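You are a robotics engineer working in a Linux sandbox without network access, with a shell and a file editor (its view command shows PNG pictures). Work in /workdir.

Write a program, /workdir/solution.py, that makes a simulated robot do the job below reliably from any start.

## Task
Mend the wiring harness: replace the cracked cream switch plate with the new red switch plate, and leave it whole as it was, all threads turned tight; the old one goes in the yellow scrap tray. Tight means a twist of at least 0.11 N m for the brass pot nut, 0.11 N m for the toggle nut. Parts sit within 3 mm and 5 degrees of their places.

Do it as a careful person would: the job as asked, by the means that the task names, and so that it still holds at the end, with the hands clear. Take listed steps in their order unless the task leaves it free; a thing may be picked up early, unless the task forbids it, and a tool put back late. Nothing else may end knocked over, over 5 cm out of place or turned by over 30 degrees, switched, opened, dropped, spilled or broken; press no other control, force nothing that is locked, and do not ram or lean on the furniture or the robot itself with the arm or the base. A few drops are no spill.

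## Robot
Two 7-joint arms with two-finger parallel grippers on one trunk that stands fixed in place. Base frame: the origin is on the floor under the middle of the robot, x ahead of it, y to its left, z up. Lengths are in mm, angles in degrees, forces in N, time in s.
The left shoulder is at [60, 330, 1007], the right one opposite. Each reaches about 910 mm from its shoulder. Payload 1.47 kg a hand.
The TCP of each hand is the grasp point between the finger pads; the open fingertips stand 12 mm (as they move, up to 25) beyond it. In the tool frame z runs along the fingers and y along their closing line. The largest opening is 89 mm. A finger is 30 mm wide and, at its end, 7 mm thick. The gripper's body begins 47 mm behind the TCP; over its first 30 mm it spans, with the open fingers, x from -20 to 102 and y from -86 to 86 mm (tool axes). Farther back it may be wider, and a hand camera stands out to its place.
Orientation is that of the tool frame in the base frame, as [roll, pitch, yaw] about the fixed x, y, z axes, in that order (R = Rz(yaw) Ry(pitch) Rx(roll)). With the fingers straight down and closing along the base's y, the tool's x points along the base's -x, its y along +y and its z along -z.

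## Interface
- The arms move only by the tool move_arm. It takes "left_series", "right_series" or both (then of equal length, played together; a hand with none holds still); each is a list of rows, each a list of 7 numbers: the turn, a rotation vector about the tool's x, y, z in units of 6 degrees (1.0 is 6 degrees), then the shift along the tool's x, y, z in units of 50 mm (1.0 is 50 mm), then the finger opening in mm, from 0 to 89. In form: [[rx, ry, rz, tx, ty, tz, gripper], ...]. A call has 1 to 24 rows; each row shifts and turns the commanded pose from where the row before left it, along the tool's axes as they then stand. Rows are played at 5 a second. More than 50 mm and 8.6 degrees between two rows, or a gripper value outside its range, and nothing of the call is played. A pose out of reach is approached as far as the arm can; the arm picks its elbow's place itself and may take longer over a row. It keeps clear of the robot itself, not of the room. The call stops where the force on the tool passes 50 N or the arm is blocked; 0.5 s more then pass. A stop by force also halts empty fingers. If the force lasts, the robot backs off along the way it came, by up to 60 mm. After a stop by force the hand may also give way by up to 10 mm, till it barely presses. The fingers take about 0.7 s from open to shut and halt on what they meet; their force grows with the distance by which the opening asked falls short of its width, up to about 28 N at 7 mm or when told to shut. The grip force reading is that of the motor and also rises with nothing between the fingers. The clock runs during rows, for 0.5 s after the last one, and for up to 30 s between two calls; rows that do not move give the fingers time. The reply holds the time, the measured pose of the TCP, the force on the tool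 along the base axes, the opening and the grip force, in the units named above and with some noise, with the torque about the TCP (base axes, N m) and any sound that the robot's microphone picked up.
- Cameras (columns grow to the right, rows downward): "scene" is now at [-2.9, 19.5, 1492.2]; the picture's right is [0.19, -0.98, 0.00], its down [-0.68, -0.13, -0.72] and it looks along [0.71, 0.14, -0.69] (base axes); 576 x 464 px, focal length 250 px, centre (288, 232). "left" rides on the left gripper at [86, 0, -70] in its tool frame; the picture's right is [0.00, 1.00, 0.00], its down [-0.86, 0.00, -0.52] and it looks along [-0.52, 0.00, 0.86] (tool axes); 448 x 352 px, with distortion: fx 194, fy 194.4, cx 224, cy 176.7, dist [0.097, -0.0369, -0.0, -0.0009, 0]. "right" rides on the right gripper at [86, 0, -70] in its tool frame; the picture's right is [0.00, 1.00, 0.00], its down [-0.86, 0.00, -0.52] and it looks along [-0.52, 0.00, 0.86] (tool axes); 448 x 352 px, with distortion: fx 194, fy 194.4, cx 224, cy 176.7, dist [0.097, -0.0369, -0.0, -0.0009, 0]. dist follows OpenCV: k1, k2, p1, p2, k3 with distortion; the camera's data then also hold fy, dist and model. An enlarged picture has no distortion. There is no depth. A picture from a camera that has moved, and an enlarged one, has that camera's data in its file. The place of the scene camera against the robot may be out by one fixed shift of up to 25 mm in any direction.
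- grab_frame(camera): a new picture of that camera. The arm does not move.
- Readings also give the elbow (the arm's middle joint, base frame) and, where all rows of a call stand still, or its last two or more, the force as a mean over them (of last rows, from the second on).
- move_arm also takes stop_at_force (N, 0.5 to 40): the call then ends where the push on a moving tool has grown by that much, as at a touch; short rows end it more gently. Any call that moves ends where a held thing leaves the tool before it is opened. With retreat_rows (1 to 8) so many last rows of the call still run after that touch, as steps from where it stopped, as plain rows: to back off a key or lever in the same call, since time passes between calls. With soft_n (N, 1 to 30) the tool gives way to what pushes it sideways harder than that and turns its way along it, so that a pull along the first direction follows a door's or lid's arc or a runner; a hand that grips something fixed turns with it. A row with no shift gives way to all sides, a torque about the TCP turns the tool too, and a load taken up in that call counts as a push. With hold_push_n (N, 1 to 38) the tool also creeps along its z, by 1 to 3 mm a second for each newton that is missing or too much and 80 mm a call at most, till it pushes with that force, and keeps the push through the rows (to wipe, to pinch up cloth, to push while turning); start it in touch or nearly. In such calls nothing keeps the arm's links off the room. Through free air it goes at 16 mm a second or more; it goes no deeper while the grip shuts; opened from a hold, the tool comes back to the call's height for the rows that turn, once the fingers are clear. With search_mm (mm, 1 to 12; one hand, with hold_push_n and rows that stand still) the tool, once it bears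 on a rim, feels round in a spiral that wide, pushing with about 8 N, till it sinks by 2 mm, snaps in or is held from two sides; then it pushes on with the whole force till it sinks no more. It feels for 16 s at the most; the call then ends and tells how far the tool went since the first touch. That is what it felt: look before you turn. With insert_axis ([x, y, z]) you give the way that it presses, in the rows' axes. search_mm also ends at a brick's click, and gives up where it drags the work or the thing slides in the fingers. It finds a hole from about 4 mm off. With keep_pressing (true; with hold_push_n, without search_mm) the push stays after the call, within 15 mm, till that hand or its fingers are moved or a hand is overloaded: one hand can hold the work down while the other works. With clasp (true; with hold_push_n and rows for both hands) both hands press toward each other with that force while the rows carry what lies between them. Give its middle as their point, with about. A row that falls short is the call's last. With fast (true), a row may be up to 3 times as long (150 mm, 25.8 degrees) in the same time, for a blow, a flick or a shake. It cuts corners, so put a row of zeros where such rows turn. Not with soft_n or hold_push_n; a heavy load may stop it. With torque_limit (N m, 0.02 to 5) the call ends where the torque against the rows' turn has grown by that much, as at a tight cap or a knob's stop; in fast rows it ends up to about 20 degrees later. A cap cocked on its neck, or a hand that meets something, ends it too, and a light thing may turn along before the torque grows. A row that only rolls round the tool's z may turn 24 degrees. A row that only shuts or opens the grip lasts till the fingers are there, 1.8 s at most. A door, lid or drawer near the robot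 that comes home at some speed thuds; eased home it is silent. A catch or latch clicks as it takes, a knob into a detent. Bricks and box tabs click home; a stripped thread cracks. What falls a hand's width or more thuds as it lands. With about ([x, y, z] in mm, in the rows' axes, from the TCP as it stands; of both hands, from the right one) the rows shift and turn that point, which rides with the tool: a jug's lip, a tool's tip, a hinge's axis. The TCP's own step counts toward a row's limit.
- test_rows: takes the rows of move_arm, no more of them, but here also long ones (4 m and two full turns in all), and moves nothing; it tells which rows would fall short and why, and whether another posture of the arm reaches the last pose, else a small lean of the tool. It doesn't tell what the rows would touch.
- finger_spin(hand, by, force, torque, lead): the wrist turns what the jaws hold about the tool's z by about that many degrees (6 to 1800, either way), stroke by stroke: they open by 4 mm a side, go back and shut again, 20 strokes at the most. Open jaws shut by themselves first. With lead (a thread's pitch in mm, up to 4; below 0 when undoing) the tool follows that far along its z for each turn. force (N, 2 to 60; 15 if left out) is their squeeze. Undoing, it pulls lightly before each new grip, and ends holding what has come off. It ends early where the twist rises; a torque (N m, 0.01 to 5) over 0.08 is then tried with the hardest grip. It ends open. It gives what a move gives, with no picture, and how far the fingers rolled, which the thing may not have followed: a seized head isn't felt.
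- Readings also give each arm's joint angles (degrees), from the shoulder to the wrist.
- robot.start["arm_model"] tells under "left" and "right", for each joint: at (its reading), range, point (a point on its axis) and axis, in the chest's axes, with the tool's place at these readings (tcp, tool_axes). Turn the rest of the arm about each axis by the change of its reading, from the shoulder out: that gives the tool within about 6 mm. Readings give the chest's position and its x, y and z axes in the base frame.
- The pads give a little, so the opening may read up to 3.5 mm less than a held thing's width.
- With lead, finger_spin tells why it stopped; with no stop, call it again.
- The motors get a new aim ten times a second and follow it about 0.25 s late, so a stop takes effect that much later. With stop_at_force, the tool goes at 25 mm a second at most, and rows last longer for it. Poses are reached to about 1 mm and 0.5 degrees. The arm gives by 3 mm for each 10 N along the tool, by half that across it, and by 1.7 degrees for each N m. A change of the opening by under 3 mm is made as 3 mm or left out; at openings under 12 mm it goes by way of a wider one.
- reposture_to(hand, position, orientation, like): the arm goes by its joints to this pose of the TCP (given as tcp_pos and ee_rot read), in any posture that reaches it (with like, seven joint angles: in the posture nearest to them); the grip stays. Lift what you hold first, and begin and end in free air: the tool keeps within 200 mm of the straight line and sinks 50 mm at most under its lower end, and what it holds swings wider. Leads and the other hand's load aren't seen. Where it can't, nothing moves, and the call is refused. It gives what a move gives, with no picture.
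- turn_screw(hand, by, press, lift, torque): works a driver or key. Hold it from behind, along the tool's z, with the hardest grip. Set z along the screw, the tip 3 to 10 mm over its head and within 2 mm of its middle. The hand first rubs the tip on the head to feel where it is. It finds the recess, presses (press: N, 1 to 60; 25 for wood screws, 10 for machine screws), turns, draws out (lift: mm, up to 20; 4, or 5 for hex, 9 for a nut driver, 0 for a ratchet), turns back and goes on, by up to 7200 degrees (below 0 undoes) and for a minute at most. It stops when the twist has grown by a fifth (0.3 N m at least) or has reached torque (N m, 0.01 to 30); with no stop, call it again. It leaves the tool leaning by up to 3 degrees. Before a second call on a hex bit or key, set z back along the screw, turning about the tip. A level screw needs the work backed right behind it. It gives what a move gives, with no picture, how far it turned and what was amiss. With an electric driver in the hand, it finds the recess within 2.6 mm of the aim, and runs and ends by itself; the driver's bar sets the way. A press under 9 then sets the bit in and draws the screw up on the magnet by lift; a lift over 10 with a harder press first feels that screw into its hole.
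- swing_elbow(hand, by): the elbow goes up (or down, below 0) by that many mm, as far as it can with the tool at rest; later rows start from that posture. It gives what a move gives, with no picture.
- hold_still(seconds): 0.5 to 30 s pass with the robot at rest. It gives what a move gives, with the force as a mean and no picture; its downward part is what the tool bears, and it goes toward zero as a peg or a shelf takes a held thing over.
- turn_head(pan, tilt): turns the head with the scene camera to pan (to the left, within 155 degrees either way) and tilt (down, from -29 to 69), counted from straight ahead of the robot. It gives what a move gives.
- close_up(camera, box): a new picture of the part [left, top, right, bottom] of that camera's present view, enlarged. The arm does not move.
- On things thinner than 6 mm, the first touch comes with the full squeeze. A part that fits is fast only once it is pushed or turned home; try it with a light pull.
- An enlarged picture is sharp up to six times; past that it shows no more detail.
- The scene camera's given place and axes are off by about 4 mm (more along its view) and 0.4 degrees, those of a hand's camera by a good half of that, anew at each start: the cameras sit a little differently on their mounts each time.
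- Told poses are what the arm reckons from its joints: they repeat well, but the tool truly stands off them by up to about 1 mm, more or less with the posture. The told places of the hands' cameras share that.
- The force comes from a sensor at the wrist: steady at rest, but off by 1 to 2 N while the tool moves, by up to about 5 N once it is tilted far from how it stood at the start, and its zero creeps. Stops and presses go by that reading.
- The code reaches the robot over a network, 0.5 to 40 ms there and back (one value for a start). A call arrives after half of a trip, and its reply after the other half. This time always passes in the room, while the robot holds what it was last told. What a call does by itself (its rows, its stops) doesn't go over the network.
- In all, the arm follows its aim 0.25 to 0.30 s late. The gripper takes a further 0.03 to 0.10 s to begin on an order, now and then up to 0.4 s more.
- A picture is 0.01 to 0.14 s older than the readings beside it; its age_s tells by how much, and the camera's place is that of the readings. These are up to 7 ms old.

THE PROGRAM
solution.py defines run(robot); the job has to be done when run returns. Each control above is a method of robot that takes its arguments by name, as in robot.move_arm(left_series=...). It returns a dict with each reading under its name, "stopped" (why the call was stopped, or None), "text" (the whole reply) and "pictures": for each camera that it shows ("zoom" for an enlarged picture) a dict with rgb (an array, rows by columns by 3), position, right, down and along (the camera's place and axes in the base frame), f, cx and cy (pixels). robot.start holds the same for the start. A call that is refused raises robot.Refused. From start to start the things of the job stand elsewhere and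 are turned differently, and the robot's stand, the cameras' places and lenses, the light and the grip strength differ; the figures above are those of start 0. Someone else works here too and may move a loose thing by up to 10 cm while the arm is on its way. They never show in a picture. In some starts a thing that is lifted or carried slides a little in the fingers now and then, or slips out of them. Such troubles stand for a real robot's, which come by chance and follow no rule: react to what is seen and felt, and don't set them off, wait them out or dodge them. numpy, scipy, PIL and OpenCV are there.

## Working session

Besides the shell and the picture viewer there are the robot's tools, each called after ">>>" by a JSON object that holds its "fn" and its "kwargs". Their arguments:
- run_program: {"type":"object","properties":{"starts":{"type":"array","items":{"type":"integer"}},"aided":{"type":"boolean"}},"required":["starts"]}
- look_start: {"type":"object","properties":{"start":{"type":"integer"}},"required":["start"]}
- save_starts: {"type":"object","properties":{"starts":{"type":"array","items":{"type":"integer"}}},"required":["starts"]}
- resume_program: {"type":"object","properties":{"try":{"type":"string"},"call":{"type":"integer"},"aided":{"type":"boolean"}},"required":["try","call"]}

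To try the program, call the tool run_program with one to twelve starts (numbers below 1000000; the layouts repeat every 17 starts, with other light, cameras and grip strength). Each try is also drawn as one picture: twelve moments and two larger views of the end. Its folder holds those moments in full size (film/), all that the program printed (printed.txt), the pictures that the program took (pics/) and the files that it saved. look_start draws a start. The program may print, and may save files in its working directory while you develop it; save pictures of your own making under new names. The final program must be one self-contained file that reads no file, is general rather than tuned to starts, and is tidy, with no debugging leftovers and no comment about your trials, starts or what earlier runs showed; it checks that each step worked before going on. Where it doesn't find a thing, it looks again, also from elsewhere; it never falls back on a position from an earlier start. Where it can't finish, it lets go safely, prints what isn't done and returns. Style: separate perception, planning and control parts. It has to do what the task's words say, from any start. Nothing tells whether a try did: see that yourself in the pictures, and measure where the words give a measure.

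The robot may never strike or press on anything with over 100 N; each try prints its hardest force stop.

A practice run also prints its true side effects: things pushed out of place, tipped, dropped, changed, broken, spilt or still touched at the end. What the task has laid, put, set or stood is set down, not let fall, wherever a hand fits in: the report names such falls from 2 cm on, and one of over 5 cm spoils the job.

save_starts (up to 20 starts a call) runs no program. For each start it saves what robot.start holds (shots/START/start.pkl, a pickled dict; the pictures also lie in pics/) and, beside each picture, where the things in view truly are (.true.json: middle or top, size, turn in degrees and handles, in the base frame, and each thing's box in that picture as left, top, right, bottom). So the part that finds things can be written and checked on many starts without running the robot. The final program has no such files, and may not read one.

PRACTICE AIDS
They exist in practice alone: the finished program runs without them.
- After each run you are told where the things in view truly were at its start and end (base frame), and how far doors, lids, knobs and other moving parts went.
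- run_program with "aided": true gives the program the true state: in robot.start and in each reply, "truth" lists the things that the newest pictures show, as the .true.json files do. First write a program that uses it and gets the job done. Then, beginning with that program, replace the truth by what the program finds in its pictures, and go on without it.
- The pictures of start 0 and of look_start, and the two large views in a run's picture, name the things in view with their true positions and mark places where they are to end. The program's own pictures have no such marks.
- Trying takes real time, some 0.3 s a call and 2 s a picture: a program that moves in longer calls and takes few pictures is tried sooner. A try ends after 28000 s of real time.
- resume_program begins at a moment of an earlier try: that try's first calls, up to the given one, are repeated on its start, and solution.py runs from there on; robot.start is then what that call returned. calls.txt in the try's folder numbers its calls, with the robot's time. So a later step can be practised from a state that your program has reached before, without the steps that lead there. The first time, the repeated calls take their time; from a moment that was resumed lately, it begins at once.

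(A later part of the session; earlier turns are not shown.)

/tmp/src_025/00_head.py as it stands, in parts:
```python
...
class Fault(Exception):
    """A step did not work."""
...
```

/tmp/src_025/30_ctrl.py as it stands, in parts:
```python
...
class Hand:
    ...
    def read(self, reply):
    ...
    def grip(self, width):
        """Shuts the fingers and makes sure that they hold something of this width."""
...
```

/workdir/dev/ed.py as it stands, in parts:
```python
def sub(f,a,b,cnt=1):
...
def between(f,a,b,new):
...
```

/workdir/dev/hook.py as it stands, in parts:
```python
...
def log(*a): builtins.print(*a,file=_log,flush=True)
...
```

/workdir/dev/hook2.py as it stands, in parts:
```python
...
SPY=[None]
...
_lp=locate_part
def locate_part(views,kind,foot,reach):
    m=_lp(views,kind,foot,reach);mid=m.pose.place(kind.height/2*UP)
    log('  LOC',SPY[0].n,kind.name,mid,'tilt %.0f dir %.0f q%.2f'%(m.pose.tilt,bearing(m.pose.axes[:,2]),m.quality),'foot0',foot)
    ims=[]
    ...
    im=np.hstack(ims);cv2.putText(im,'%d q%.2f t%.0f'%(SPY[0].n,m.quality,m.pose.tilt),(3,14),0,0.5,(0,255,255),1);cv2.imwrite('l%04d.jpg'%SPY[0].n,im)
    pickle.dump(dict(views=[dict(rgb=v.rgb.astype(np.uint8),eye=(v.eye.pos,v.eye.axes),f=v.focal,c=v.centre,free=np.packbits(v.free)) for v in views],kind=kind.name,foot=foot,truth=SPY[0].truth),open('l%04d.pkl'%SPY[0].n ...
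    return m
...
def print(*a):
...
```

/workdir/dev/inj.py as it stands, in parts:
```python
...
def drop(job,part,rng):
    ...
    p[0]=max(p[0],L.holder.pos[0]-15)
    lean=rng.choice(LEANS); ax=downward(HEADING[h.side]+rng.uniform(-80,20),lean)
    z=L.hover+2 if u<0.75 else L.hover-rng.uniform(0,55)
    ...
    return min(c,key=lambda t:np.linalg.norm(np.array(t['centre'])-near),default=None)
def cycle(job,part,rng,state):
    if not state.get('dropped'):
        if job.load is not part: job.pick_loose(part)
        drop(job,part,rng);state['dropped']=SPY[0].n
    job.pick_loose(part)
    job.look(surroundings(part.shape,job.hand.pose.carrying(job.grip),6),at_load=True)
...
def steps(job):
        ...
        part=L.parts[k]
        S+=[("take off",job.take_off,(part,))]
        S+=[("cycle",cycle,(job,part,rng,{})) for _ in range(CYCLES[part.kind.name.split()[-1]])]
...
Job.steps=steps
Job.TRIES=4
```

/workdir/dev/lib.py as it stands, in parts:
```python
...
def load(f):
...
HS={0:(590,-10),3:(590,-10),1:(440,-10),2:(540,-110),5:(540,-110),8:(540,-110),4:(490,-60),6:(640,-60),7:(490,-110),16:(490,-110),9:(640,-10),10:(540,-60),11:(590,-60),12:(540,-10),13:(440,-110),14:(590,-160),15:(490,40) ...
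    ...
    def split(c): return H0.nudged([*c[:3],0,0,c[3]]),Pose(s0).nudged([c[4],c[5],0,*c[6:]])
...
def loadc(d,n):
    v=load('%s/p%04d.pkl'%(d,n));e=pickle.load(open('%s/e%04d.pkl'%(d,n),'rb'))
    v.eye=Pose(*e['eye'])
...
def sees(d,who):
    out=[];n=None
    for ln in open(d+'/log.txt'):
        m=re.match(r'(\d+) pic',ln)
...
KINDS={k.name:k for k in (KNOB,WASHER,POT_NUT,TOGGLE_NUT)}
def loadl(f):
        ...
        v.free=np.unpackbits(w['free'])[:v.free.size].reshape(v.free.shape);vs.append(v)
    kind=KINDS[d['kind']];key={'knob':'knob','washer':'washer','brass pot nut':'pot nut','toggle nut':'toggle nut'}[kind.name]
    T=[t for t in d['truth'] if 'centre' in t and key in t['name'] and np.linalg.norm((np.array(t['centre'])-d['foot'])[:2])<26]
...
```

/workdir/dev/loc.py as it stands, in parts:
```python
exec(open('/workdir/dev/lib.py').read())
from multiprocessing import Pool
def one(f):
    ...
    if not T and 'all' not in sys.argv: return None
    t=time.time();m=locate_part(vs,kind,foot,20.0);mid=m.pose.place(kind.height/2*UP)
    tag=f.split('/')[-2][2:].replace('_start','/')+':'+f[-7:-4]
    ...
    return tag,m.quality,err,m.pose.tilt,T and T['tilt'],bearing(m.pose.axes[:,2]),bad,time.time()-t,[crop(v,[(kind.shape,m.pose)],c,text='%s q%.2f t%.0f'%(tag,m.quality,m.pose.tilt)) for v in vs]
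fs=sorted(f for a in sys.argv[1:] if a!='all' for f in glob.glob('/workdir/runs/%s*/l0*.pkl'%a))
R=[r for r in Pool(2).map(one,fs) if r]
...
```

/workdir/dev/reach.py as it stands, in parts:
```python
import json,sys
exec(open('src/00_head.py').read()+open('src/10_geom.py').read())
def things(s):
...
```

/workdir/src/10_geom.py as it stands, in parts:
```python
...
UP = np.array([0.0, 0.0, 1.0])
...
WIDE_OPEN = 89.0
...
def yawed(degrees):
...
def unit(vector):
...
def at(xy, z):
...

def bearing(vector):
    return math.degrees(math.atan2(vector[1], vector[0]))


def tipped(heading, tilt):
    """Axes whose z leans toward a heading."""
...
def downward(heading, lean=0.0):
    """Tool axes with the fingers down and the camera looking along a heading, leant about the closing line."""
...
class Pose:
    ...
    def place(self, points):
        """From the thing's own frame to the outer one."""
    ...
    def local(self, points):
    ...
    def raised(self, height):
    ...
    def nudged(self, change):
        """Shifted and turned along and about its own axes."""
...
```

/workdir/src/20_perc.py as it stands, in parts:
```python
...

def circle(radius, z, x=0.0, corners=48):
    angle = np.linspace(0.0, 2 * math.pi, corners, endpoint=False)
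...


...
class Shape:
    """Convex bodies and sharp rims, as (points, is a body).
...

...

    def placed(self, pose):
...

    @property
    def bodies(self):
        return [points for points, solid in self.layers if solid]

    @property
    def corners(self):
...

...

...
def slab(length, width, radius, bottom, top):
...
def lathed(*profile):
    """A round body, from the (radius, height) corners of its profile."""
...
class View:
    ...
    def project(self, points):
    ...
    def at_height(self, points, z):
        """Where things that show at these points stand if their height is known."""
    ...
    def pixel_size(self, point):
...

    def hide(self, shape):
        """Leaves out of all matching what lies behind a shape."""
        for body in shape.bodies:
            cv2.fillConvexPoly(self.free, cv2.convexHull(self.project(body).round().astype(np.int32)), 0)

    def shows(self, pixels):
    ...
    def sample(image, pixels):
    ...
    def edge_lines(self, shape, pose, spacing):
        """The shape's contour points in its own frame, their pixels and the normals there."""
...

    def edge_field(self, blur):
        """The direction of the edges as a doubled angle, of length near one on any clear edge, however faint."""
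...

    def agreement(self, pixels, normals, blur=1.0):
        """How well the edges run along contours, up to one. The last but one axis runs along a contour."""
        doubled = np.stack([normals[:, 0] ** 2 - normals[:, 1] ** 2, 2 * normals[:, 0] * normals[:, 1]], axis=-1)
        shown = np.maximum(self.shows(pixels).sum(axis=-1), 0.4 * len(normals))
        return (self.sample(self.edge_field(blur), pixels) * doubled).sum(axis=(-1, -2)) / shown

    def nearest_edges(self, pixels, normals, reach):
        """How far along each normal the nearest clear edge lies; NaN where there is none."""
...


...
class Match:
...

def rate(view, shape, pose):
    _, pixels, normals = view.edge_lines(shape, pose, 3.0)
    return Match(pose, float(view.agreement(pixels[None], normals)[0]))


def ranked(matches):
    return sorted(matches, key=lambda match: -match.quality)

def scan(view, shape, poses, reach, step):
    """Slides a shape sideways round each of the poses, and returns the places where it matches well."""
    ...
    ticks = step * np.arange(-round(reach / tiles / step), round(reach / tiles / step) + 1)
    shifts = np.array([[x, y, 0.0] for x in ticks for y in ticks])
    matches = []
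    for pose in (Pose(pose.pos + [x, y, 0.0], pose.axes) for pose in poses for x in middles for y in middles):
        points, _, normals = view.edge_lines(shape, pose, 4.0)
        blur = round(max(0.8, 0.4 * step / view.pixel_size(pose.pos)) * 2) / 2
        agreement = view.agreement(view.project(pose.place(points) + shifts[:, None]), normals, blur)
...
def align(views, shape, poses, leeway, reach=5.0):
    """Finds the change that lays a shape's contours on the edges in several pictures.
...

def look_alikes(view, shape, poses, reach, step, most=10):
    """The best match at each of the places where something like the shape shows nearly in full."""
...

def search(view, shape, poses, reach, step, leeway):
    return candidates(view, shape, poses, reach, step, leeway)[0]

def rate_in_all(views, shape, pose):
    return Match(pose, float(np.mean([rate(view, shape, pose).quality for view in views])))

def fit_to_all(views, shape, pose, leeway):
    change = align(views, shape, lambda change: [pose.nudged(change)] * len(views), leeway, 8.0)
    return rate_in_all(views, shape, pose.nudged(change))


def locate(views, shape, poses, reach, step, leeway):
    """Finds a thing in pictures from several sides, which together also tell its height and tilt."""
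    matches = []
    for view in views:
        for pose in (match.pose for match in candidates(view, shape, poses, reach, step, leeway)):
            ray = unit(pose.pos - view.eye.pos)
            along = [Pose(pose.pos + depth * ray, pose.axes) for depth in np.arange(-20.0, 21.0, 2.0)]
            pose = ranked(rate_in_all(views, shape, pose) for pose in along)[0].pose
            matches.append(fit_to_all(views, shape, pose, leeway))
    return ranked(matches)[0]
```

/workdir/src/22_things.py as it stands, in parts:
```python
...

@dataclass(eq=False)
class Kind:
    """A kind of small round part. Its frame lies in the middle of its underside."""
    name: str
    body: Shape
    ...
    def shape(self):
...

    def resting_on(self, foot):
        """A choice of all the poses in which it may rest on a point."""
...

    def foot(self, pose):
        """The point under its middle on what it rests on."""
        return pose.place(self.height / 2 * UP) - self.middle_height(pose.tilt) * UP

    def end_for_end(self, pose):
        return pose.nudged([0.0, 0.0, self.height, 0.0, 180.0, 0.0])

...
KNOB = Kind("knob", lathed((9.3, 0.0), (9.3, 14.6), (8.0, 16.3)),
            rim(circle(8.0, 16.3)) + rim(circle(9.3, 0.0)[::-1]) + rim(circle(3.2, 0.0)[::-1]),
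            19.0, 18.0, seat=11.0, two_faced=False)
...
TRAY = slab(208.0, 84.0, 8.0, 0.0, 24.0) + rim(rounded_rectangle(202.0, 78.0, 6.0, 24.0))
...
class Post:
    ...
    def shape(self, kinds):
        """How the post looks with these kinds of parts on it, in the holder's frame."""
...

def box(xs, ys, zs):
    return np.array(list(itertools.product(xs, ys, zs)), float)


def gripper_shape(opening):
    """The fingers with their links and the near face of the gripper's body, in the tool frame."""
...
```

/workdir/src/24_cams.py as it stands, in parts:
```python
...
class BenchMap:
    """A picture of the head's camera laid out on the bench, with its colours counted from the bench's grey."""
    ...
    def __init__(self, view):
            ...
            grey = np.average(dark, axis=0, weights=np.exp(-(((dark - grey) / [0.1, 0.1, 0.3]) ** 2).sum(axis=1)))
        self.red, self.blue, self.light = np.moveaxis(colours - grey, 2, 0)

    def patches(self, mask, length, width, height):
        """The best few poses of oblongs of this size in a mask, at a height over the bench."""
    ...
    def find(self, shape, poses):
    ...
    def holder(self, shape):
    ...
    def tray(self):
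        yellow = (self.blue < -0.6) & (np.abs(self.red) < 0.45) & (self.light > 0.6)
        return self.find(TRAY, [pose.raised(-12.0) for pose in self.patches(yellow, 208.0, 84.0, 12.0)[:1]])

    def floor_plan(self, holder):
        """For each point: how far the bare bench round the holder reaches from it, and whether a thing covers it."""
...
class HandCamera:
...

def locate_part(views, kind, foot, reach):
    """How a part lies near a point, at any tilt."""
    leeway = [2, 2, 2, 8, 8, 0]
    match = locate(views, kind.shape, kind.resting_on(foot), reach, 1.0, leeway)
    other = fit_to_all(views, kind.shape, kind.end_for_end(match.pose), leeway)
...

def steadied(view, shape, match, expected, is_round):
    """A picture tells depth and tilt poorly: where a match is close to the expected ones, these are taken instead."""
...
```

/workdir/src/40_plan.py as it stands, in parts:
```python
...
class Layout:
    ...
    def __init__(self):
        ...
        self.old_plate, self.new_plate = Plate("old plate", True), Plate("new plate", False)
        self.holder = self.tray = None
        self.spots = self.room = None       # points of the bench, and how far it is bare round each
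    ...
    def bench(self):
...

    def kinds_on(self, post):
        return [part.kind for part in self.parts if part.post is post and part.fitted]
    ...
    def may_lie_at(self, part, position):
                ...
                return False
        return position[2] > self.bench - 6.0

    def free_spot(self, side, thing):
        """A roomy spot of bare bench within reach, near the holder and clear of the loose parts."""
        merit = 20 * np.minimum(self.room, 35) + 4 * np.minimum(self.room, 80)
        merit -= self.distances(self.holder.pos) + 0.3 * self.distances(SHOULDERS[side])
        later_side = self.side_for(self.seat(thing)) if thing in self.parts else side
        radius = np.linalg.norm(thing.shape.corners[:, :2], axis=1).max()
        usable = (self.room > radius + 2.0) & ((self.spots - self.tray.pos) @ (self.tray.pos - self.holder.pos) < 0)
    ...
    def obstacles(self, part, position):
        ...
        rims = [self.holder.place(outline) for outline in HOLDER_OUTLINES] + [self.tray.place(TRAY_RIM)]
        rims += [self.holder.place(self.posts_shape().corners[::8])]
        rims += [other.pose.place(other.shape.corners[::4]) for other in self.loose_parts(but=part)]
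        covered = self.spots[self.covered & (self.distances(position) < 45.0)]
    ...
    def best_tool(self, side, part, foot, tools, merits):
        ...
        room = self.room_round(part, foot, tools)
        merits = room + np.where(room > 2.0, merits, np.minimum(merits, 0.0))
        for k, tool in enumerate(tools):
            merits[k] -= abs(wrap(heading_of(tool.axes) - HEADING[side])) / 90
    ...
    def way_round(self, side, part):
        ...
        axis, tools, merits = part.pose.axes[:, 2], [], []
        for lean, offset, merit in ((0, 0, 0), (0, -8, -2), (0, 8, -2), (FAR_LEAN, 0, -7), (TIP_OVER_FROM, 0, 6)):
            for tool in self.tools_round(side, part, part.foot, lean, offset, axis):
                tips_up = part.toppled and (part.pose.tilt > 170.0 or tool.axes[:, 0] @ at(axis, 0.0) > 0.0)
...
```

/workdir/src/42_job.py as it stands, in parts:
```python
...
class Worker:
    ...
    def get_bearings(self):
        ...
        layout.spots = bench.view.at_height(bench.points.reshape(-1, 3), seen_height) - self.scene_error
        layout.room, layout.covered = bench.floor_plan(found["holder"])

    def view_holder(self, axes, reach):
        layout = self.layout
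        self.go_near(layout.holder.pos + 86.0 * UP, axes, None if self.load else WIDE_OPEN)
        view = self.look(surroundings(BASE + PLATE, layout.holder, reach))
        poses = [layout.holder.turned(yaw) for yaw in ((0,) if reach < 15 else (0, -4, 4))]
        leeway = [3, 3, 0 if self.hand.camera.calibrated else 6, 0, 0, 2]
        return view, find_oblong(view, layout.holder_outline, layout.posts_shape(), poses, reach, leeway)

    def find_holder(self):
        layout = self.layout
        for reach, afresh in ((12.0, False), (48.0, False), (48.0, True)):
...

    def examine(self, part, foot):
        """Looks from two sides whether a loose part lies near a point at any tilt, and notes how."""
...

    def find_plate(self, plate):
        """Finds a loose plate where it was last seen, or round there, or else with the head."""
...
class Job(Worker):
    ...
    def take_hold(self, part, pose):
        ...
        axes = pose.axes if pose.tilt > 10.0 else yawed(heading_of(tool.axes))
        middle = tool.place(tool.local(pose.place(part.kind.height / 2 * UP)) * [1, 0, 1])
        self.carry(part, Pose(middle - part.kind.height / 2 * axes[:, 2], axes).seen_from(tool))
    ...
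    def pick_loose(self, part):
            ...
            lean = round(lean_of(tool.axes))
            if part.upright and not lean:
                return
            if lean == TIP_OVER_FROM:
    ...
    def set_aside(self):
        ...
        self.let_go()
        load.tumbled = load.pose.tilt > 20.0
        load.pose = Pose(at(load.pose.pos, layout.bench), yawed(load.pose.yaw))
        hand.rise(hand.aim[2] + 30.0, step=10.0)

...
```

View /tmp/m.png

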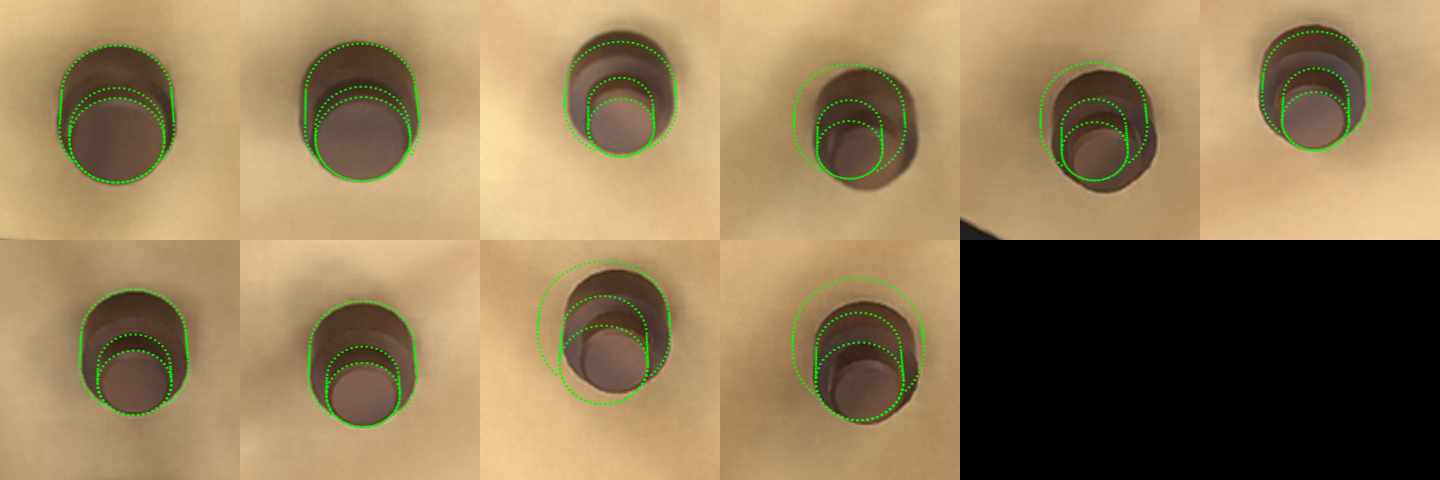

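```bash
cd /workdir && cat > /tmp/p.py <<'E'
exec(open('dev/ed.py').read())
sub('10_geom.py','def bearing(','''def box(xs, ys, zs):
    return np.array(list(itertools.product(xs, ys, zs)), float)


def bearing(''')
between('22_things.py','def box(','def gripper_shape','')
sub('20_perc.py','''    def nearest_edges(''','''    def agreement_when_shifted(self, shape, pose, shifts, step):
        """The agreement of a shape's contours at each of many shifts that lie a step apart."""
        points, _, normals = self.edge_lines(shape, pose, max(4.0, 1.2 * step / self.pixel_size(pose.pos)))
        blur = round(max(0.8, 0.4 * step / self.pixel_size(pose.pos)) * 2) / 2
        return self.agreement(self.project(pose.place(points) + shifts[:, None]), normals, blur)

    def nearest_edges(''')
sub('20_perc.py','''    shifts = np.array([[x, y, 0.0] for x in ticks for y in ticks])
    matches = []
''','''    shifts, matches = box(ticks, ticks, (0.0,)), []
''')
between('20_perc.py','        points, _, normals = view.edge_lines(shape, pose, 4.0)\n','        peaks = ','''        agreement = view.agreement_when_shifted(shape, pose, shifts, step)
''')
sub('20_perc.py','''def rate(view, shape, pose):
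    _, pixels, normals = view.edge_lines(shape, pose, 3.0)
    return Match(pose, float(view.agreement(pixels[None], normals)[0]))''','''def rate(view, shape, pose, blur=1.0):
    _, pixels, normals = view.edge_lines(shape, pose, 3.0)
    return Match(pose, float(view.agreement(pixels[None], normals, blur)[0]))''')
between('20_perc.py','def rate_in_all(',None,'''def fit_to_all(views, shape, pose, leeway):
    pose = pose.nudged(align(views, shape, lambda change: [pose.nudged(change)] * len(views), leeway))
    return Match(pose, float(np.mean([rate(view, shape, pose, BLUR).quality for view in views])))


def locate(views, shape, poses, reach, leeway):
    """Finds a thing in pictures from several sides, which together also tell its height and tilt."""
    offset = np.zeros(3)
    for step in (reach / 11, reach / 30):
        ticks = step * np.arange(-11, 12) if not offset.any() else step * np.arange(-5, 6)
        shifts = offset + box(ticks, ticks, ticks)
        moved = [Pose(pose.pos + offset, pose.axes) for pose in poses]
        scores = np.array([sum(view.agreement_when_shifted(shape, pose, shifts - offset, step) for view in views)
                           for pose in moved])
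        offset = shifts[scores.max(axis=0).argmax()] + 1e-6
    best = np.argsort(-scores.max(axis=1))[:8]
    return ranked(fit_to_all(views, shape, Pose(poses[k].pos + shifts[scores[k].argmax()], poses[k].axes), leeway)
                  for k in best)[0]
BLUR=1.5
''')
between('22_things.py','    def resting_on(','    def foot(','''    def poses_about(self, middle):
        """A choice of all its poses with the middle at a point."""
        poses = []
        for tilt in (0, 30, 60, 90) if self.two_faced else (0, 45, 90, 135, 180):
            count = max(1, round(20 * math.sin(math.radians(tilt))))
            for axes in (tipped(360.0 * k / count, tilt) for k in range(count)):
                poses.append(Pose(middle - self.height / 2 * axes[:, 2], axes))
        return poses

''')
sub('22_things.py','''

@dataclass(eq=False)
class Post:''','''BOARD_HEIGHT, PEG_HEIGHT = 8.0, 12.0
BOARD = slab(204.0, 92.0, 4.0, -BOARD_HEIGHT, 0.0)
PEGS = sum((lathed((6.2 + more, 0.0), (6.2 + more, 6.0), (4.1 + more, PEG_HEIGHT)).placed(Pose(np.array([x, y, 0.0])))
            for x, y, more in ((-76.5, -24, 0), (-76.5, 24, 0), (-25.5, -24, 0), (-25.5, 24, 0), (25.5, 24, 1))), Shape())


@dataclass(eq=False)
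class Post:''')
sub('20_perc.py','''    def hide(self, shape):
        """Leaves out of all matching what lies behind a shape."""
        for body in shape.bodies:
            cv2.fillConvexPoly(self.free, cv2.convexHull(self.project(body).round().astype(np.int32)), 0)
''','''    def hide(self, shape, margin=0.0):
        """Leaves out of all matching what lies behind a shape."""
        for body in shape.bodies:
            body = body + margin * unit(body - body.mean(axis=0))
            cv2.fillConvexPoly(self.free, cv2.convexHull(self.project(body).round().astype(np.int32)), 0)
''')
sub('24_cams.py','match = locate(views, kind.shape, kind.resting_on(foot), reach, 1.0, leeway)','match = locate(views, kind.shape, kind.poses_about(foot + kind.height / 2 * UP), reach, leeway)')
sub('24_cams.py','''    def floor_plan(''','''    def peg_board(self):
        wood = (self.red > 0.08) & (self.blue < -0.15) & (self.light > 0.8)
        return self.find(BOARD, self.patches(wood & ~self.yellow, 204.0, 92.0, BOARD_HEIGHT)[:1])

    def floor_plan(''')
sub('24_cams.py','''        yellow = (self.blue < -0.6) & (np.abs(self.red) < 0.45) & (self.light > 0.6)
        return self.find(TRAY, [pose.raised(-12.0) for pose in self.patches(yellow,''','''        return self.find(TRAY, [pose.raised(-12.0) for pose in self.patches(self.yellow,''')
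sub('24_cams.py','''np.moveaxis(colours - grey, 2, 0)
''','''np.moveaxis(colours - grey, 2, 0)
        self.yellow = (self.blue < -0.6) & (np.abs(self.red) < 0.45) & (self.light > 0.6)
''')
E
python3 /tmp/p.py && cat > /tmp/a.py <<'E'
exec(open('/workdir/dev/lib.py').read())
seen=set()
for f in sorted(glob.glob('/workdir/runs/02[2-6]_*/p000[3-9].pkl')):
    v=load(f)
    if v.p['camera']!='scene': continue
    s=int(f.split('start')[1].split('/')[0])
    if s in seen: continue
    seen.add(s)
    b=BenchMap(v);H=np.array(HS[s%17])+[62,-178];p=b.peg_board()
    m=(np.abs(b.points[...,:2]-H)<[80,30]).all(axis=2)
    print(s,p and (p.pos-at(H,908),round(p.yaw,1)),'wood r b l',[round(float(np.median(x[m])),2) for x in (b.red,b.blue,b.light)])
E
python3 /tmp/a.py
python3 - <<'E'
s=open('/workdir/dev/loc.py').read()
s=s.replace("    t=time.time();m=locate_part(vs,kind,foot,20.0)","    H=HS[int(f.split('start')[1].split('/')[0])%17]\n    for v in vs: v.hide(PEGS.placed(Pose(np.array([H[0]+62,H[1]-178,908.]))),1.5)\n    t=time.time();m=locate_part(vs,kind,foot,24.0)")
open('/workdir/dev/loc.py','w').write(s)
E
rm -f /tmp/m.png; time OMP_NUM_THREADS=1 OPENBLAS_NUM_THREADS=1 python3 dev/loc.py 026
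```

```text
13 (array([  8.56, -15.23,  -3.92]), -0.5) wood r b l [0.16, -0.27, 1.27]
3 (array([ 6.46, -1.73, -2.48]), -0.0) wood r b l [0.15, -0.27, 1.29]
6 (array([ 7.8 , -6.05,  0.05]), 0.5) wood r b l [0.14, -0.27, 1.28]
9 (array([12.7 , -3.24, -0.52]), 0.3) wood r b l [0.17, -0.28, 1.26]
12 (array([24.12, -7.94,  3.64]), 0.1) wood r b l [0.14, -0.27, 1.25]
4 (array([25.42, -6.83,  0.78]), 0.3) wood r b l [0.15, -0.26, 1.24]
17 (array([  4.01, -16.38,  -3.39]), -0.3) wood r b l [0.16, -0.27, 1.27]
18 (array([ 0.82, -4.16, -3.46]), 0.5) wood r b l [0.13, -0.26, 1.27]
19 (array([ 18.6 , -16.54,  -1.8 ]), 0.1) wood r b l [0.16, -0.27, 1.23]
20 (array([19.18, -2.47, -2.42]), 0.1) wood r b l [0.15, -0.27, 1.27]
21 (array([25.42,  4.8 ,  0.54]), 0.4) wood r b l [0.15, -0.27, 1.27]
22 (array([ 22.76, -11.29,  -0.85]), -0.2) wood r b l [0.14, -0.27, 1.24]
23 (array([23.45, -3.37,  0.38]), -0.2) wood r b l [0.15, -0.28, 1.25]
24 (array([ 10.86, -10.66,   0.22]), 0.1) wood r b l [0.15, -0.27, 1.25]
0 (array([16.64, -8.8 , -1.97]), 0.2) wood r b l [0.14, -0.26, 1.26]
1 (array([21.37, -0.19,  1.46]), -0.2) wood r b l [0.15, -0.27, 1.26]
2 (array([ -1.53, -13.59,  -1.47]), 0.5) wood r b l [0.15, -0.27, 1.25]
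6/0:080 q0.81 d-90| 6/0:111 q0.95 d52| 6/0:133 q0.80 d61| 6/0:157 q0.78 d-119| 6/0:185 q0.73 d-88| 6/0:214 q0.89 d109| 6/0:270 q0.95 d69| 6/0:334 q0.63 d64| 6/0:363 q0.64 d64| 6/1:057 q0.91 d92| 6/1:085 q0.75 d92| 6/1:114 q0.96 d57| 6/1:160 q0.66 d56| 6/1:175 q0.66 d56| 6/1:235 q0.61 d56| 6/2:056 q0.87 d86| 6/2:112 q0.94 d77| 6/6:053 q0.77 d127| 6/6:069 q0.78 d112| 6/6:097 q0.78 d87| 6/6:125 q0.96 d65| 6/6:165 q0.67 d-150| 6/6:185 q0.77 d-150| 6/6:200 q0.75 d-150| 6/6:220 q0.72 d-151|
false []
BAD 6/0:053 q0.61 err30.1 tilt2/90 dir-82
BAD 6/0:242 q0.77 err2.6 tilt86/90 dir-92
BAD 6/2:084 q0.73 err2.5 tilt87/90 dir-87
BAD 6/2:137 q0.34 err25.3 tilt140/90 dir85
BAD 6/2:167 q0.35 err43.5 tilt94/90 dir87
BAD 6/2:263 q0.29 err25.5 tilt45/90 dir-124
BAD 6/2:269 q0.32 err30.1 tilt132/90 dir105
BAD 6/2:296 q0.31 err31.8 tilt48/90 dir-103
BAD 6/2:387 q0.42 err26.3 tilt138/90 dir97
BAD 6/2:393 q0.26 err30.4 tilt47/90 dir77
BAD 6/2:506 q0.36 err25.6 tilt135/90 dir86
36 cases; 14.0s
real	5m8.034s
user	7m10.372s
sys	0m45.050s
```

```bash
cd /workdir && cat > /tmp/p.py <<'E'
exec(open('dev/ed.py').read())
between('20_perc.py','    def edge_field(','    def nearest_edges(','''    def edge_field(self, blur, faint):
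        """The direction of the edges as a doubled angle, of length near one on any clear edge.

        Edges with less contrast than the grain, or than faint grey levels, count for little.
        """
        if (blur, faint) not in self.fields:
            smooth = cv2.GaussianBlur(self.rgb, None, blur)
            dx, dy = cv2.Sobel(smooth, -1, 1, 0), cv2.Sobel(smooth, -1, 0, 1)
            xx, yy, xy = (dx * dx).sum(axis=2), (dy * dy).sum(axis=2), (dx * dy).sum(axis=2)
            texture = 6.0 * np.percentile(xx + yy, 35) + 30.0 * (1.0 + faint ** 2 / (blur ** 2 + 1.0))
            self.fields[blur, faint] = np.dstack([xx - yy, 2 * xy]) * (self.free / (xx + yy + texture))[..., None]
        return self.fields[blur, faint]

    def agreement(self, shape, pose, shifts, step=0.0, faint=0.0):
        """How well the edges run along a shape's contours, up to one, at each of some shifts that lie a step apart."""
        step /= self.pixel_size(pose.pos)
        points, _, normals = self.edge_lines(shape, pose, max(4.0, 1.2 * step) if step else 3.0)
        pixels = self.project(pose.place(points) + shifts[:, None])
        doubled = np.stack([normals[:, 0] ** 2 - normals[:, 1] ** 2, 2 * normals[:, 0] * normals[:, 1]], axis=-1)
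        along = self.sample(self.edge_field(round(max(1.0, 0.4 * step) * 2) / 2, faint), pixels) * doubled
        return along.sum(axis=(1, 2)) / np.maximum(self.shows(pixels).sum(axis=1), LEAST * len(normals))

''')
between('20_perc.py','def rate(','def ranked(','''def rate(view, shape, pose):
    return Match(pose, float(view.agreement(shape, pose, np.zeros((1, 3)))[0]))


''')
sub('20_perc.py','def scan(view, shape, poses, reach, step):','def scan(view, shape, poses, reach, step, faint=0.0):')
sub('20_perc.py','view.agreement_when_shifted(shape, pose, shifts, step)\n','view.agreement(shape, pose, shifts, step, faint)\n')
between('20_perc.py','def look_alikes(','def search(','''def look_alikes(view, shape, poses, reach, step, most=8):
    """The best rough match at each of the places where something like the shape stands out."""
    places, found = [], []
    for match in scan(view, shape, poses, reach, step, FAINT):
        pixels = view.project(match.pose.place(shape.corners))
        apart = all(np.linalg.norm(pixels.mean(axis=0) - place) > 0.6 * np.ptp(pixels) for place in places[:0]) 
        apart = all(np.linalg.norm(pixels.mean(axis=0) - place) > 0.7 * np.ptp(pixels, axis=0).max() for place in places)
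        if apart and view.shows(pixels).mean() > 0.7:
            places.append(pixels.mean(axis=0))
            found.append(match)
            if len(found) == most:
                break
    return found


''')
between('20_perc.py','def fit_to_all(',None,'''def fit_to_all(views, shape, pose, leeway):
    pose = pose.nudged(align(views, shape, lambda change: [pose.nudged(change)] * len(views), leeway, 6.0))
    return Match(pose, float(np.mean([rate(view, shape, pose).quality for view in views])))


def locate(views, shape, poses, ray, leeway):
    """Finds a thing that lies along a ray in pictures from several sides, which together tell its depth and tilt."""
    ticks = np.arange(-3.0, 4.0)
    shifts = np.vstack([1.7 * box(ticks, ticks, (0.0,)) + depth * ray for depth in np.arange(-30.0, 31.0, 2.5)])
    for step in (1.7, 0.8):
        scores = np.array([sum(view.agreement(shape, pose, shifts, step, FAINT) for view in views) for pose in poses])
        best = [Pose(poses[k].pos + shifts[scores[k].argmax()], poses[k].axes) for k in np.argsort(-scores.max(axis=1))]
        shifts = shifts[scores.max(axis=0).argmax()] + box(0.8 * ticks, 0.8 * ticks, 1.3 * ticks)
    return ranked(fit_to_all(views, shape, pose, leeway) for pose in best[:8])[0]
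FAINT=12.0;LEAST=0.4
''')
sub('22_things.py','''        return pose.nudged([0.0, 0.0, self.height, 0.0, 180.0, 0.0])''','''        return pose.nudged([0.0, 0.0, self.body.corners[:, 2].max(), 0.0, 180.0, 0.0])''')
between('24_cams.py','def locate_part(','def steadied(','''def locate_part(views, kind, middle, ray, last_axis):
    """How a part lies, at any tilt. Its ends are hard to tell apart, so the way in which it last pointed counts too."""
    leeway = [2, 2, 2, 8, 8, 0]
    match = locate(views, kind.shape, kind.poses_about(middle), ray, leeway)
    ends = match, fit_to_all(views, kind.shape, kind.end_for_end(match.pose), leeway)
    if kind.two_faced:
        return min(ends, key=lambda end: end.pose.tilt)
    return max(ends, key=lambda end: end.quality + 0.1 * end.pose.axes[:2, 2] @ last_axis[:2])


''')
s=open('/workdir/dev/loc.py').read()
s=s.replace("m=locate_part(vs,kind,foot,24.0)","ray=unit(np.array([.2,-.4,-1]));rs=np.random.RandomState(int(f[-8:-4]));m=locate_part(vs,kind,(T['centre']+rs.randn(3)*1.5+ray*rs.uniform(-20,20)) if T else foot+9*UP,ray,UP)")
s=s.replace("from multi","exec(os.environ.get('X',''))\nfrom multi")
open('/workdir/dev/loc.py','w').write(s)
E
python3 /tmp/p.py; cat > dev/wide.py <<'E'
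exec(open('/workdir/dev/lib.py').read())
exec(os.environ.get('X',''))
from multiprocessing import Pool
def one(a):
    d,n,name=a;kind=KINDS[name];key={'knob':'knob','washer':'washer','brass pot nut':'pot nut','toggle nut':'toggle nut'}[name]
    v=loadc(d,n);mid=pickle.load(open('%s/e%04d.pkl'%(d,n),'rb'))['mid']
    H=HS[int(d.split('start')[1])%17]
    T=[t for t in v.p['truth'] if 'centre' in t and key in t['name'] and np.abs(np.array(t['centre'][:2])-mid[:2]).max()<85 and not(abs(t['centre'][0]-H[0])<3 and t['centre'][2]>940 and t['tilt']<5) and v.shows(v.project(np.array(t['centre'])))]
    if not T: return None
    v.hide(PEGS.placed(Pose(np.array([H[0]+62,H[1]-178,908.]))),1.5)
    t=time.time();ms=look_alikes(v,kind.shape,[p for z in LEV for p in kind.poses_about(at(mid,900+z+kind.height/2))],90,STEP)
    px=v.project(np.array(T[0]['centre']));s=v.pixel_size(np.array(T[0]['centre']))
    dist=[np.linalg.norm(v.project(m.pose.place(kind.height/2*UP))-px)*s for m in ms];k=int(np.argmin(dist))
    fit_=[m for m,dd in zip(ms,dist) if dd>12 and not(abs(m.pose.pos[0]-H[0])<25 and abs(m.pose.pos[1]-H[1]+27)<60)]
    return '%s:%d r%d d%.0f dz%.0f q%.2f/%.2f'%(d[-8:].replace('_start',''),n,k,dist[k],ms[k].pose.place(kind.height/2*UP)[2]-T[0]['centre'][2],ms[k].quality,max([m.quality for m in fit_],default=0)),time.time()-t
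A=[]
for a in sys.argv[1:]:
  for d in sorted(glob.glob('/workdir/runs/%s*'%a)):
    name='knob';cnt=0
    for ln in open(d+'/log.txt'):
        if ln.startswith('DROP'): name=re.match(r'DROP \d+ ([a-z ]+) \[',ln)[1];cnt=0
        if ln.startswith('  ALIKE'):
            cnt+=1
            if cnt<=3: A.append((d,int(ln.split()[1]),name))
R=[r for r in Pool(2).map(one,A) if r]
print(' | '.join(r[0] for r in R),'\n%.1fs'%np.mean([r[1] for r in R]))
E
export OMP_NUM_THREADS=1 OPENBLAS_NUM_THREADS=1; rm -f /tmp/m.png; time X="FAINT=12.0" python3 dev/loc.py 026; time X="FAINT=12.0;LEV=(2,30);STEP=2.0" python3 dev/wide.py 026
```

```text
6/0:053 q0.64 d-84| 6/0:080 q0.80 d-90| 6/0:111 q0.94 d54| 6/0:133 q0.79 d61| 6/0:157 q0.77 d62| 6/0:185 q0.73 d-90| 6/0:214 q0.87 d109| 6/0:242 q0.72 d87| 6/0:270 q0.94 d71| 6/0:334 q0.66 d64| 6/0:363 q0.65 d64| 6/1:057 q0.87 d92| 6/1:085 q0.76 d92| 6/1:114 q0.95 d58| 6/1:160 q0.67 d56| 6/1:175 q0.66 d56| 6/2:056 q0.83 d85| 6/2:084 q0.71 d92| 6/2:112 q0.91 d76| 6/2:269 q0.68 d-177| 6/6:053 q0.74 d152| 6/6:069 q0.76 d110| 6/6:097 q0.78 d87| 6/6:125 q0.95 d63| 6/6:165 q0.70 d-150| 6/6:185 q0.78 d-150| 6/6:200 q0.76 d-150| 6/6:220 q0.73 d-151|
false []
BAD 6/1:235 q0.60 err1.1 tilt90/90 dir56
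BAD 6/2:137 q0.58 err0.4 tilt90/90 dir-177
BAD 6/2:167 q0.54 err0.3 tilt90/90 dir-178
BAD 6/2:263 q0.57 err0.6 tilt90/90 dir-178
BAD 6/2:296 q0.54 err0.4 tilt90/90 dir-178
BAD 6/2:387 q0.52 err0.4 tilt90/90 dir-178
BAD 6/2:393 q0.36 err6.3 tilt92/90 dir-89
BAD 6/2:506 q0.54 err0.5 tilt90/90 dir-178
36 cases; 2.3s
60:49 r1 d1 dz-43 q0.66/0.64 | 60:75 r0 d1 dz2 q0.76/0.29 | 60:106 r0 d1 dz2 q0.88/0.41 | 60:151 r0 d2 dz2 q0.75/0.55 | 60:180 r0 d1 dz2 q0.86/0.43 | 60:288 r0 d4 dz-6 q0.59/0.49 | 60:306 r0 d5 dz-6 q0.64/0.51 | 60:317 r0 d5 dz-6 q0.56/0.49 | 61:52 r0 d2 dz2 q0.79/0.54 | 61:80 r0 d3 dz2 q0.79/0.41 | 61:109 r0 d1 dz2 q0.89/0.41 | 61:131 r0 d3 dz-6 q0.53/0.46 | 61:142 r0 d2 dz-6 q0.49/0.46 | 61:156 r3 d4 dz-6 q0.47/0.54 | 62:51 r0 d1 dz2 q0.79/0.59 | 62:79 r0 d2 dz2 q0.79/0.34 | 62:107 r0 d0 dz2 q0.88/0.33 | 62:129 r0 d1 dz-6 q0.55/0.54 | 62:139 r0 d2 dz-6 q0.60/0.42 | 62:150 r1 d2 dz-6 q0.47/0.54 | 66:48 r0 d1 dz22 q0.72/0.46 | 66:64 r0 d2 dz-6 q0.76/0.46 | 66:92 r0 d2 dz2 q0.81/0.30 | 66:142 r0 d2 dz-6 q0.56/0.55 | 66:155 r0 d2 dz-6 q0.59/0.46 | 66:175 r1 d1 dz-6 q0.60/0.61 
6.9s
real	0m54.090s
user	1m20.522s
sys	0m0.713s

real	1m36.889s
user	2m51.924s
sys	0m0.808s
```

```bash
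cd /workdir && cat > /tmp/p.py <<'E'
exec(open('dev/ed.py').read())
sub('20_perc.py','FAINT=12.0;LEAST=0.4\n','')
sub('20_perc.py','LEAST * len','0.4 * len')
sub('20_perc.py','''def circle(radius''','''FAINT = 12.0        # grey levels: in a wide search, weaker edges are more likely grain or shadows


def circle(radius''')
between('20_perc.py','        apart = all(np.linalg.norm(pixels.mean(axis=0) - place) > 0.6','            places.append','''        middle, size = pixels.mean(axis=0), np.ptp(pixels, axis=0).max()
        if view.shows(pixels).mean() > 0.7 and all(np.linalg.norm(middle - place) > 0.7 * size for place in places):
''')
sub('20_perc.py','places.append(pixels.mean(axis=0))','places.append(middle)')
between('20_perc.py','def locate(','    for step in (1.7','''def locate(views, shape, poses, line, leeway):
    """Finds a thing near a line of shifts in pictures from several sides, which together tell its height and tilt."""
    ticks = np.arange(-3.0, 4.0)
    shifts = np.vstack([1.7 * box(ticks, ticks, (0.0,)) + shift for shift in line])
''')
sub('24_cams.py','def locate_part(views, kind, middle, ray, last_axis):','def locate_part(views, kind, middles, last_axis):')
sub('24_cams.py','''    leeway = [2, 2, 2, 8, 8, 0]
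    match = locate(views, kind.shape, kind.poses_about(middle), ray, leeway)''','''    leeway, middle = [2, 2, 2, 8, 8, 0], middles.mean(axis=0)
    match = locate(views, kind.shape, kind.poses_about(middle), middles - middle, leeway)''')
sub('22_things.py','''    def foot(self, pose):
        """The point under its middle on what it rests on."""
        return pose.place(self.height / 2 * UP) - self''','''    def middle(self, pose):
        return pose.place(self.height / 2 * UP)

    def foot(self, pose):
        """The point under its middle on what it rests on."""
        return self.middle(pose) - self''')
sub('40_plan.py','self.holder = self.tray = None','self.holder = self.tray = self.board = None')
sub('40_plan.py','''    def kinds_on(''','''    @property
    def pegs(self):
        return PEGS.placed(self.board) if self.board else Shape()

    def kinds_on(''')
sub('40_plan.py','''        rims += [self.holder.place(self.posts_shape().corners[::8])]
''','''        rims += [self.holder.place(self.posts_shape().corners[::8])] + [peg[::4] for peg in self.pegs.bodies]
''')
sub('40_plan.py','''        return position[2] > self.bench - 6.0
''','''        return position[2] > self.bench - 6.0

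    def places_in_line(self, view, point):
        """Where the middle of a loose part can be if it shows at a point: low, or else on the holder."""
        places = np.array([view.at_height(point, self.bench + height) for height in np.arange(1.0, 68.0, 2.0)])
        over_holder = np.all(np.abs(self.holder.local(places)[:, :2]) < [90.0, 28.0], axis=1)
        return places[over_holder | (places[:, 2] < self.bench + 28.0)]
''')
sub('40_plan.py','''        for lean, offset, merit in ((0, 0, 0), (0, -8, -2), (0, 8, -2), (FAR_LEAN, 0, -7), (TIP_OVER_FROM, 0, 6)):
''','''        grips = [(0.0, offset, -abs(offset) / 4) for offset in (0.0, -6.0, 6.0, -12.0, 12.0)]
        for lean, offset, merit in grips + [(FAR_LEAN, 0.0, -7.0), (TIP_OVER_FROM, 0.0, 6.0)]:
''')
sub('40_plan.py','''        merits = room + np.where(room > 2.0, merits, np.minimum(merits, 0.0))
''','''        merits = np.where(room > 1.5, room / 2 + merits, 3 * room - 6.0 + np.minimum(merits, 0.0))
''')
sub('42_job.py','''        layout.room, layout.covered = bench.floor_plan(found["holder"])
''','''        layout.room, layout.covered = bench.floor_plan(found["holder"])
        board = bench.peg_board()
        if board:
            self.find_peg_board(Pose(at(board.pos - self.scene_error, layout.bench + BOARD_HEIGHT), board.axes))

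    def find_peg_board(self, rough):
        """Its pegs are in the way of the fingers, and look like parts."""
        layout = self.layout
        self.go_near(at(rough.pos, layout.hover + 25.0), downward(HEADING[self.hand.side]), WIDE_OPEN)
        match = find_oblong(self.look(surroundings(BOARD, rough, 12.0)), BOARD, PEGS, [rough], 12.0, [3, 3, 0, 0, 0, 2])
        layout.board = match.pose if match.quality > 0.5 else None
''')
between('42_job.py','    def examine(','    def find_plate(','''    def look_for_part(self, part, middles, margin):
        view = self.look(surroundings(part.shape, Pose(middles[0]), margin), *[])
        view.hide(self.layout.pegs, margin=1.5)
        return view

    def sweep_for(self, part):
        """Looks in wider and wider rings round a part's last place. Yields the lines of sight to its look-alikes."""
        layout, kind = self.layout, part.kind
        tiles = sorted(itertools.product((0, -150, 150), (0, -130, 130, -260, 260)), key=np.linalg.norm)
        for tile, turned in [(tiles[0], turned) for turned in (0, 90, -90)] + [(tile, 0) for tile in tiles[1:]]:
            middle = at(part.pose.pos[:2] + tile, layout.bench + kind.height / 2)
            self.use(layout.side_for(middle))
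            axes = downward(HEADING[self.hand.side] + turned)
            self.go_near(at(middle - 55.0 * axes[:, 0], layout.hover + 25.0), axes, WIDE_OPEN)
            view = self.look(surroundings(part.shape, Pose(middle), 85.0))
            view.hide(layout.pegs, margin=1.5)
            poses = [pose for height in (3.0, 36.0) for pose in kind.poses_about(middle + height * UP)]
            lines = [layout.places_in_line(view, kind.middle(match.pose))
                     for match in look_alikes(view, part.shape, poses, 90.0, 2.0) if match.quality > 0.45]
            yield from [line for line in lines if not layout.meets_other_part(part, line)][:2]

    def examine(self, part, line):
        """Looks from two sides at something that lies on a line of sight, and matches a part to it."""
        layout, views, middle = self.layout, [], line.mean(axis=0)
        self.use(layout.side_for(middle, layout.seat(part)))
        for heading in layout.view_headings(self.hand.side, middle):
            self.go_near(at(middle, layout.hover), downward(heading), WIDE_OPEN)
            views.append(self.look(np.vstack([surroundings(part.shape, Pose(end), 12.0) for end in line[[0, -1]]])))
            views[-1].hide(layout.pegs, margin=1.5)
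        return locate_part(views, part.kind, line, part.pose.axes[:, 2])

    def find_part(self, part):
        """Finds a loose part where it was put, or else at any tilt round there. A fair match waits for a better one."""
        if not part.tumbled and part.upright and self.sight_part(part):
            return
        matches = []
        for count, line in enumerate(self.sweep_for(part)):
            match = self.examine(part, line)
            foot = part.kind.foot(match.pose)
            if self.layout.may_lie_at(part, foot):
                failures = sum(np.linalg.norm((tool.pos - foot)[:2]) < 18.0 for tool in part.blocked)
                matches = ranked(matches + [Match(match.pose, match.quality - 0.015 * failures)])
            if matches and matches[0].quality > max(0.46, 0.62 - 0.05 * count):
                part.pose, part.tumbled = matches[0].pose, False
                return
        raise Fault(f"the {part.name} is not to be found")

''')
between('42_job.py','    def look_for_part(','    def sweep_for(','')
sub('40_plan.py','''    def places_in_line(''','''    def meets_other_part(self, part, line):
        """Tells whether a line of sight runs through the middle of another part."""
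        poses = [(other.kind, Pose(self.seat(other)) if other.fitted else other.pose) for other in self.parts
                 if other is not part]
        return any(np.linalg.norm(line - kind.middle(pose), axis=1).min() < 6.0 for kind, pose in poses)

    def places_in_line(''')
sub('42_job.py','middle = tool.place(tool.local(pose.place(part.kind.height / 2 * UP)) * [1, 0, 1])','middle = tool.place(tool.local(part.kind.middle(pose)) * [1, 0, 1])')
sub('42_job.py','''            if part.upright and not lean:
''','''            if part.upright and not lean and abs(self.grip.pos[0]) < 9.0:
''')
sub('42_job.py','''        load.tumbled = load.pose.tilt > 20.0
        load.pose = Pose(at(load.pose.pos, layout.bench), yawed(load.pose.yaw))
''','''        load.tumbled = load.pose.tilt > 40.0
        load.pose = Pose(at(spot, layout.bench), load.pose.axes if load.tumbled else yawed(load.pose.yaw))
''')
h=open('/workdir/dev/hook2.py').read()
h=h.replace('def locate_part(views,kind,foot,reach):\n    m=_lp(views,kind,foot,reach);','def locate_part(views,kind,line,last):\n    m=_lp(views,kind,line,last);foot=line[0];').replace(",'foot0',foot)",")").replace('foot=foot,','foot=foot,line=line,last=last,')
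open('/workdir/dev/hook2.py','w').write(h)
s=open('/workdir/dev/inj.py').read()
s=s.replace("def cycle(job,part,rng,state):\n","def cycle(job,part,rng,state):\n    if part in LOST or SPY[0].n>MAXN: return\n    if job.faults>=4:\n        print('LOST',part.name);LOST.append(part);return\n").replace("Job.TRIES=4","Job.TRIES=5;LOST=[]").replace('("take off",job.take_off,(part,))','("take off",lambda part:SPY[0].n<MAXN and job.take_off(part),(part,))')
s=s.replace("lean=rng.choice(LEANS);","lean=rng.choice(LEANS if part.kind is KNOB else [-20,0,0,20,35]);")
s+='''
_sf=Job.sweep_for
Job.sweep_for=lambda job,part:itertools.islice(_sf(job,part),8)
'''
open('/workdir/dev/inj.py','w').write(s)
E
python3 /tmp/p.py; echo 'SEED="b";PARTS=[1,3,6,4];CYCLES={"knob":2,"nut":2,"washer":3};LEANS=[-20,0,30,45,45];MAXN=600' > /tmp/cfg.py; dev/build.sh /tmp/cfg.py dev/inj.py
```

```text
(no output)
```

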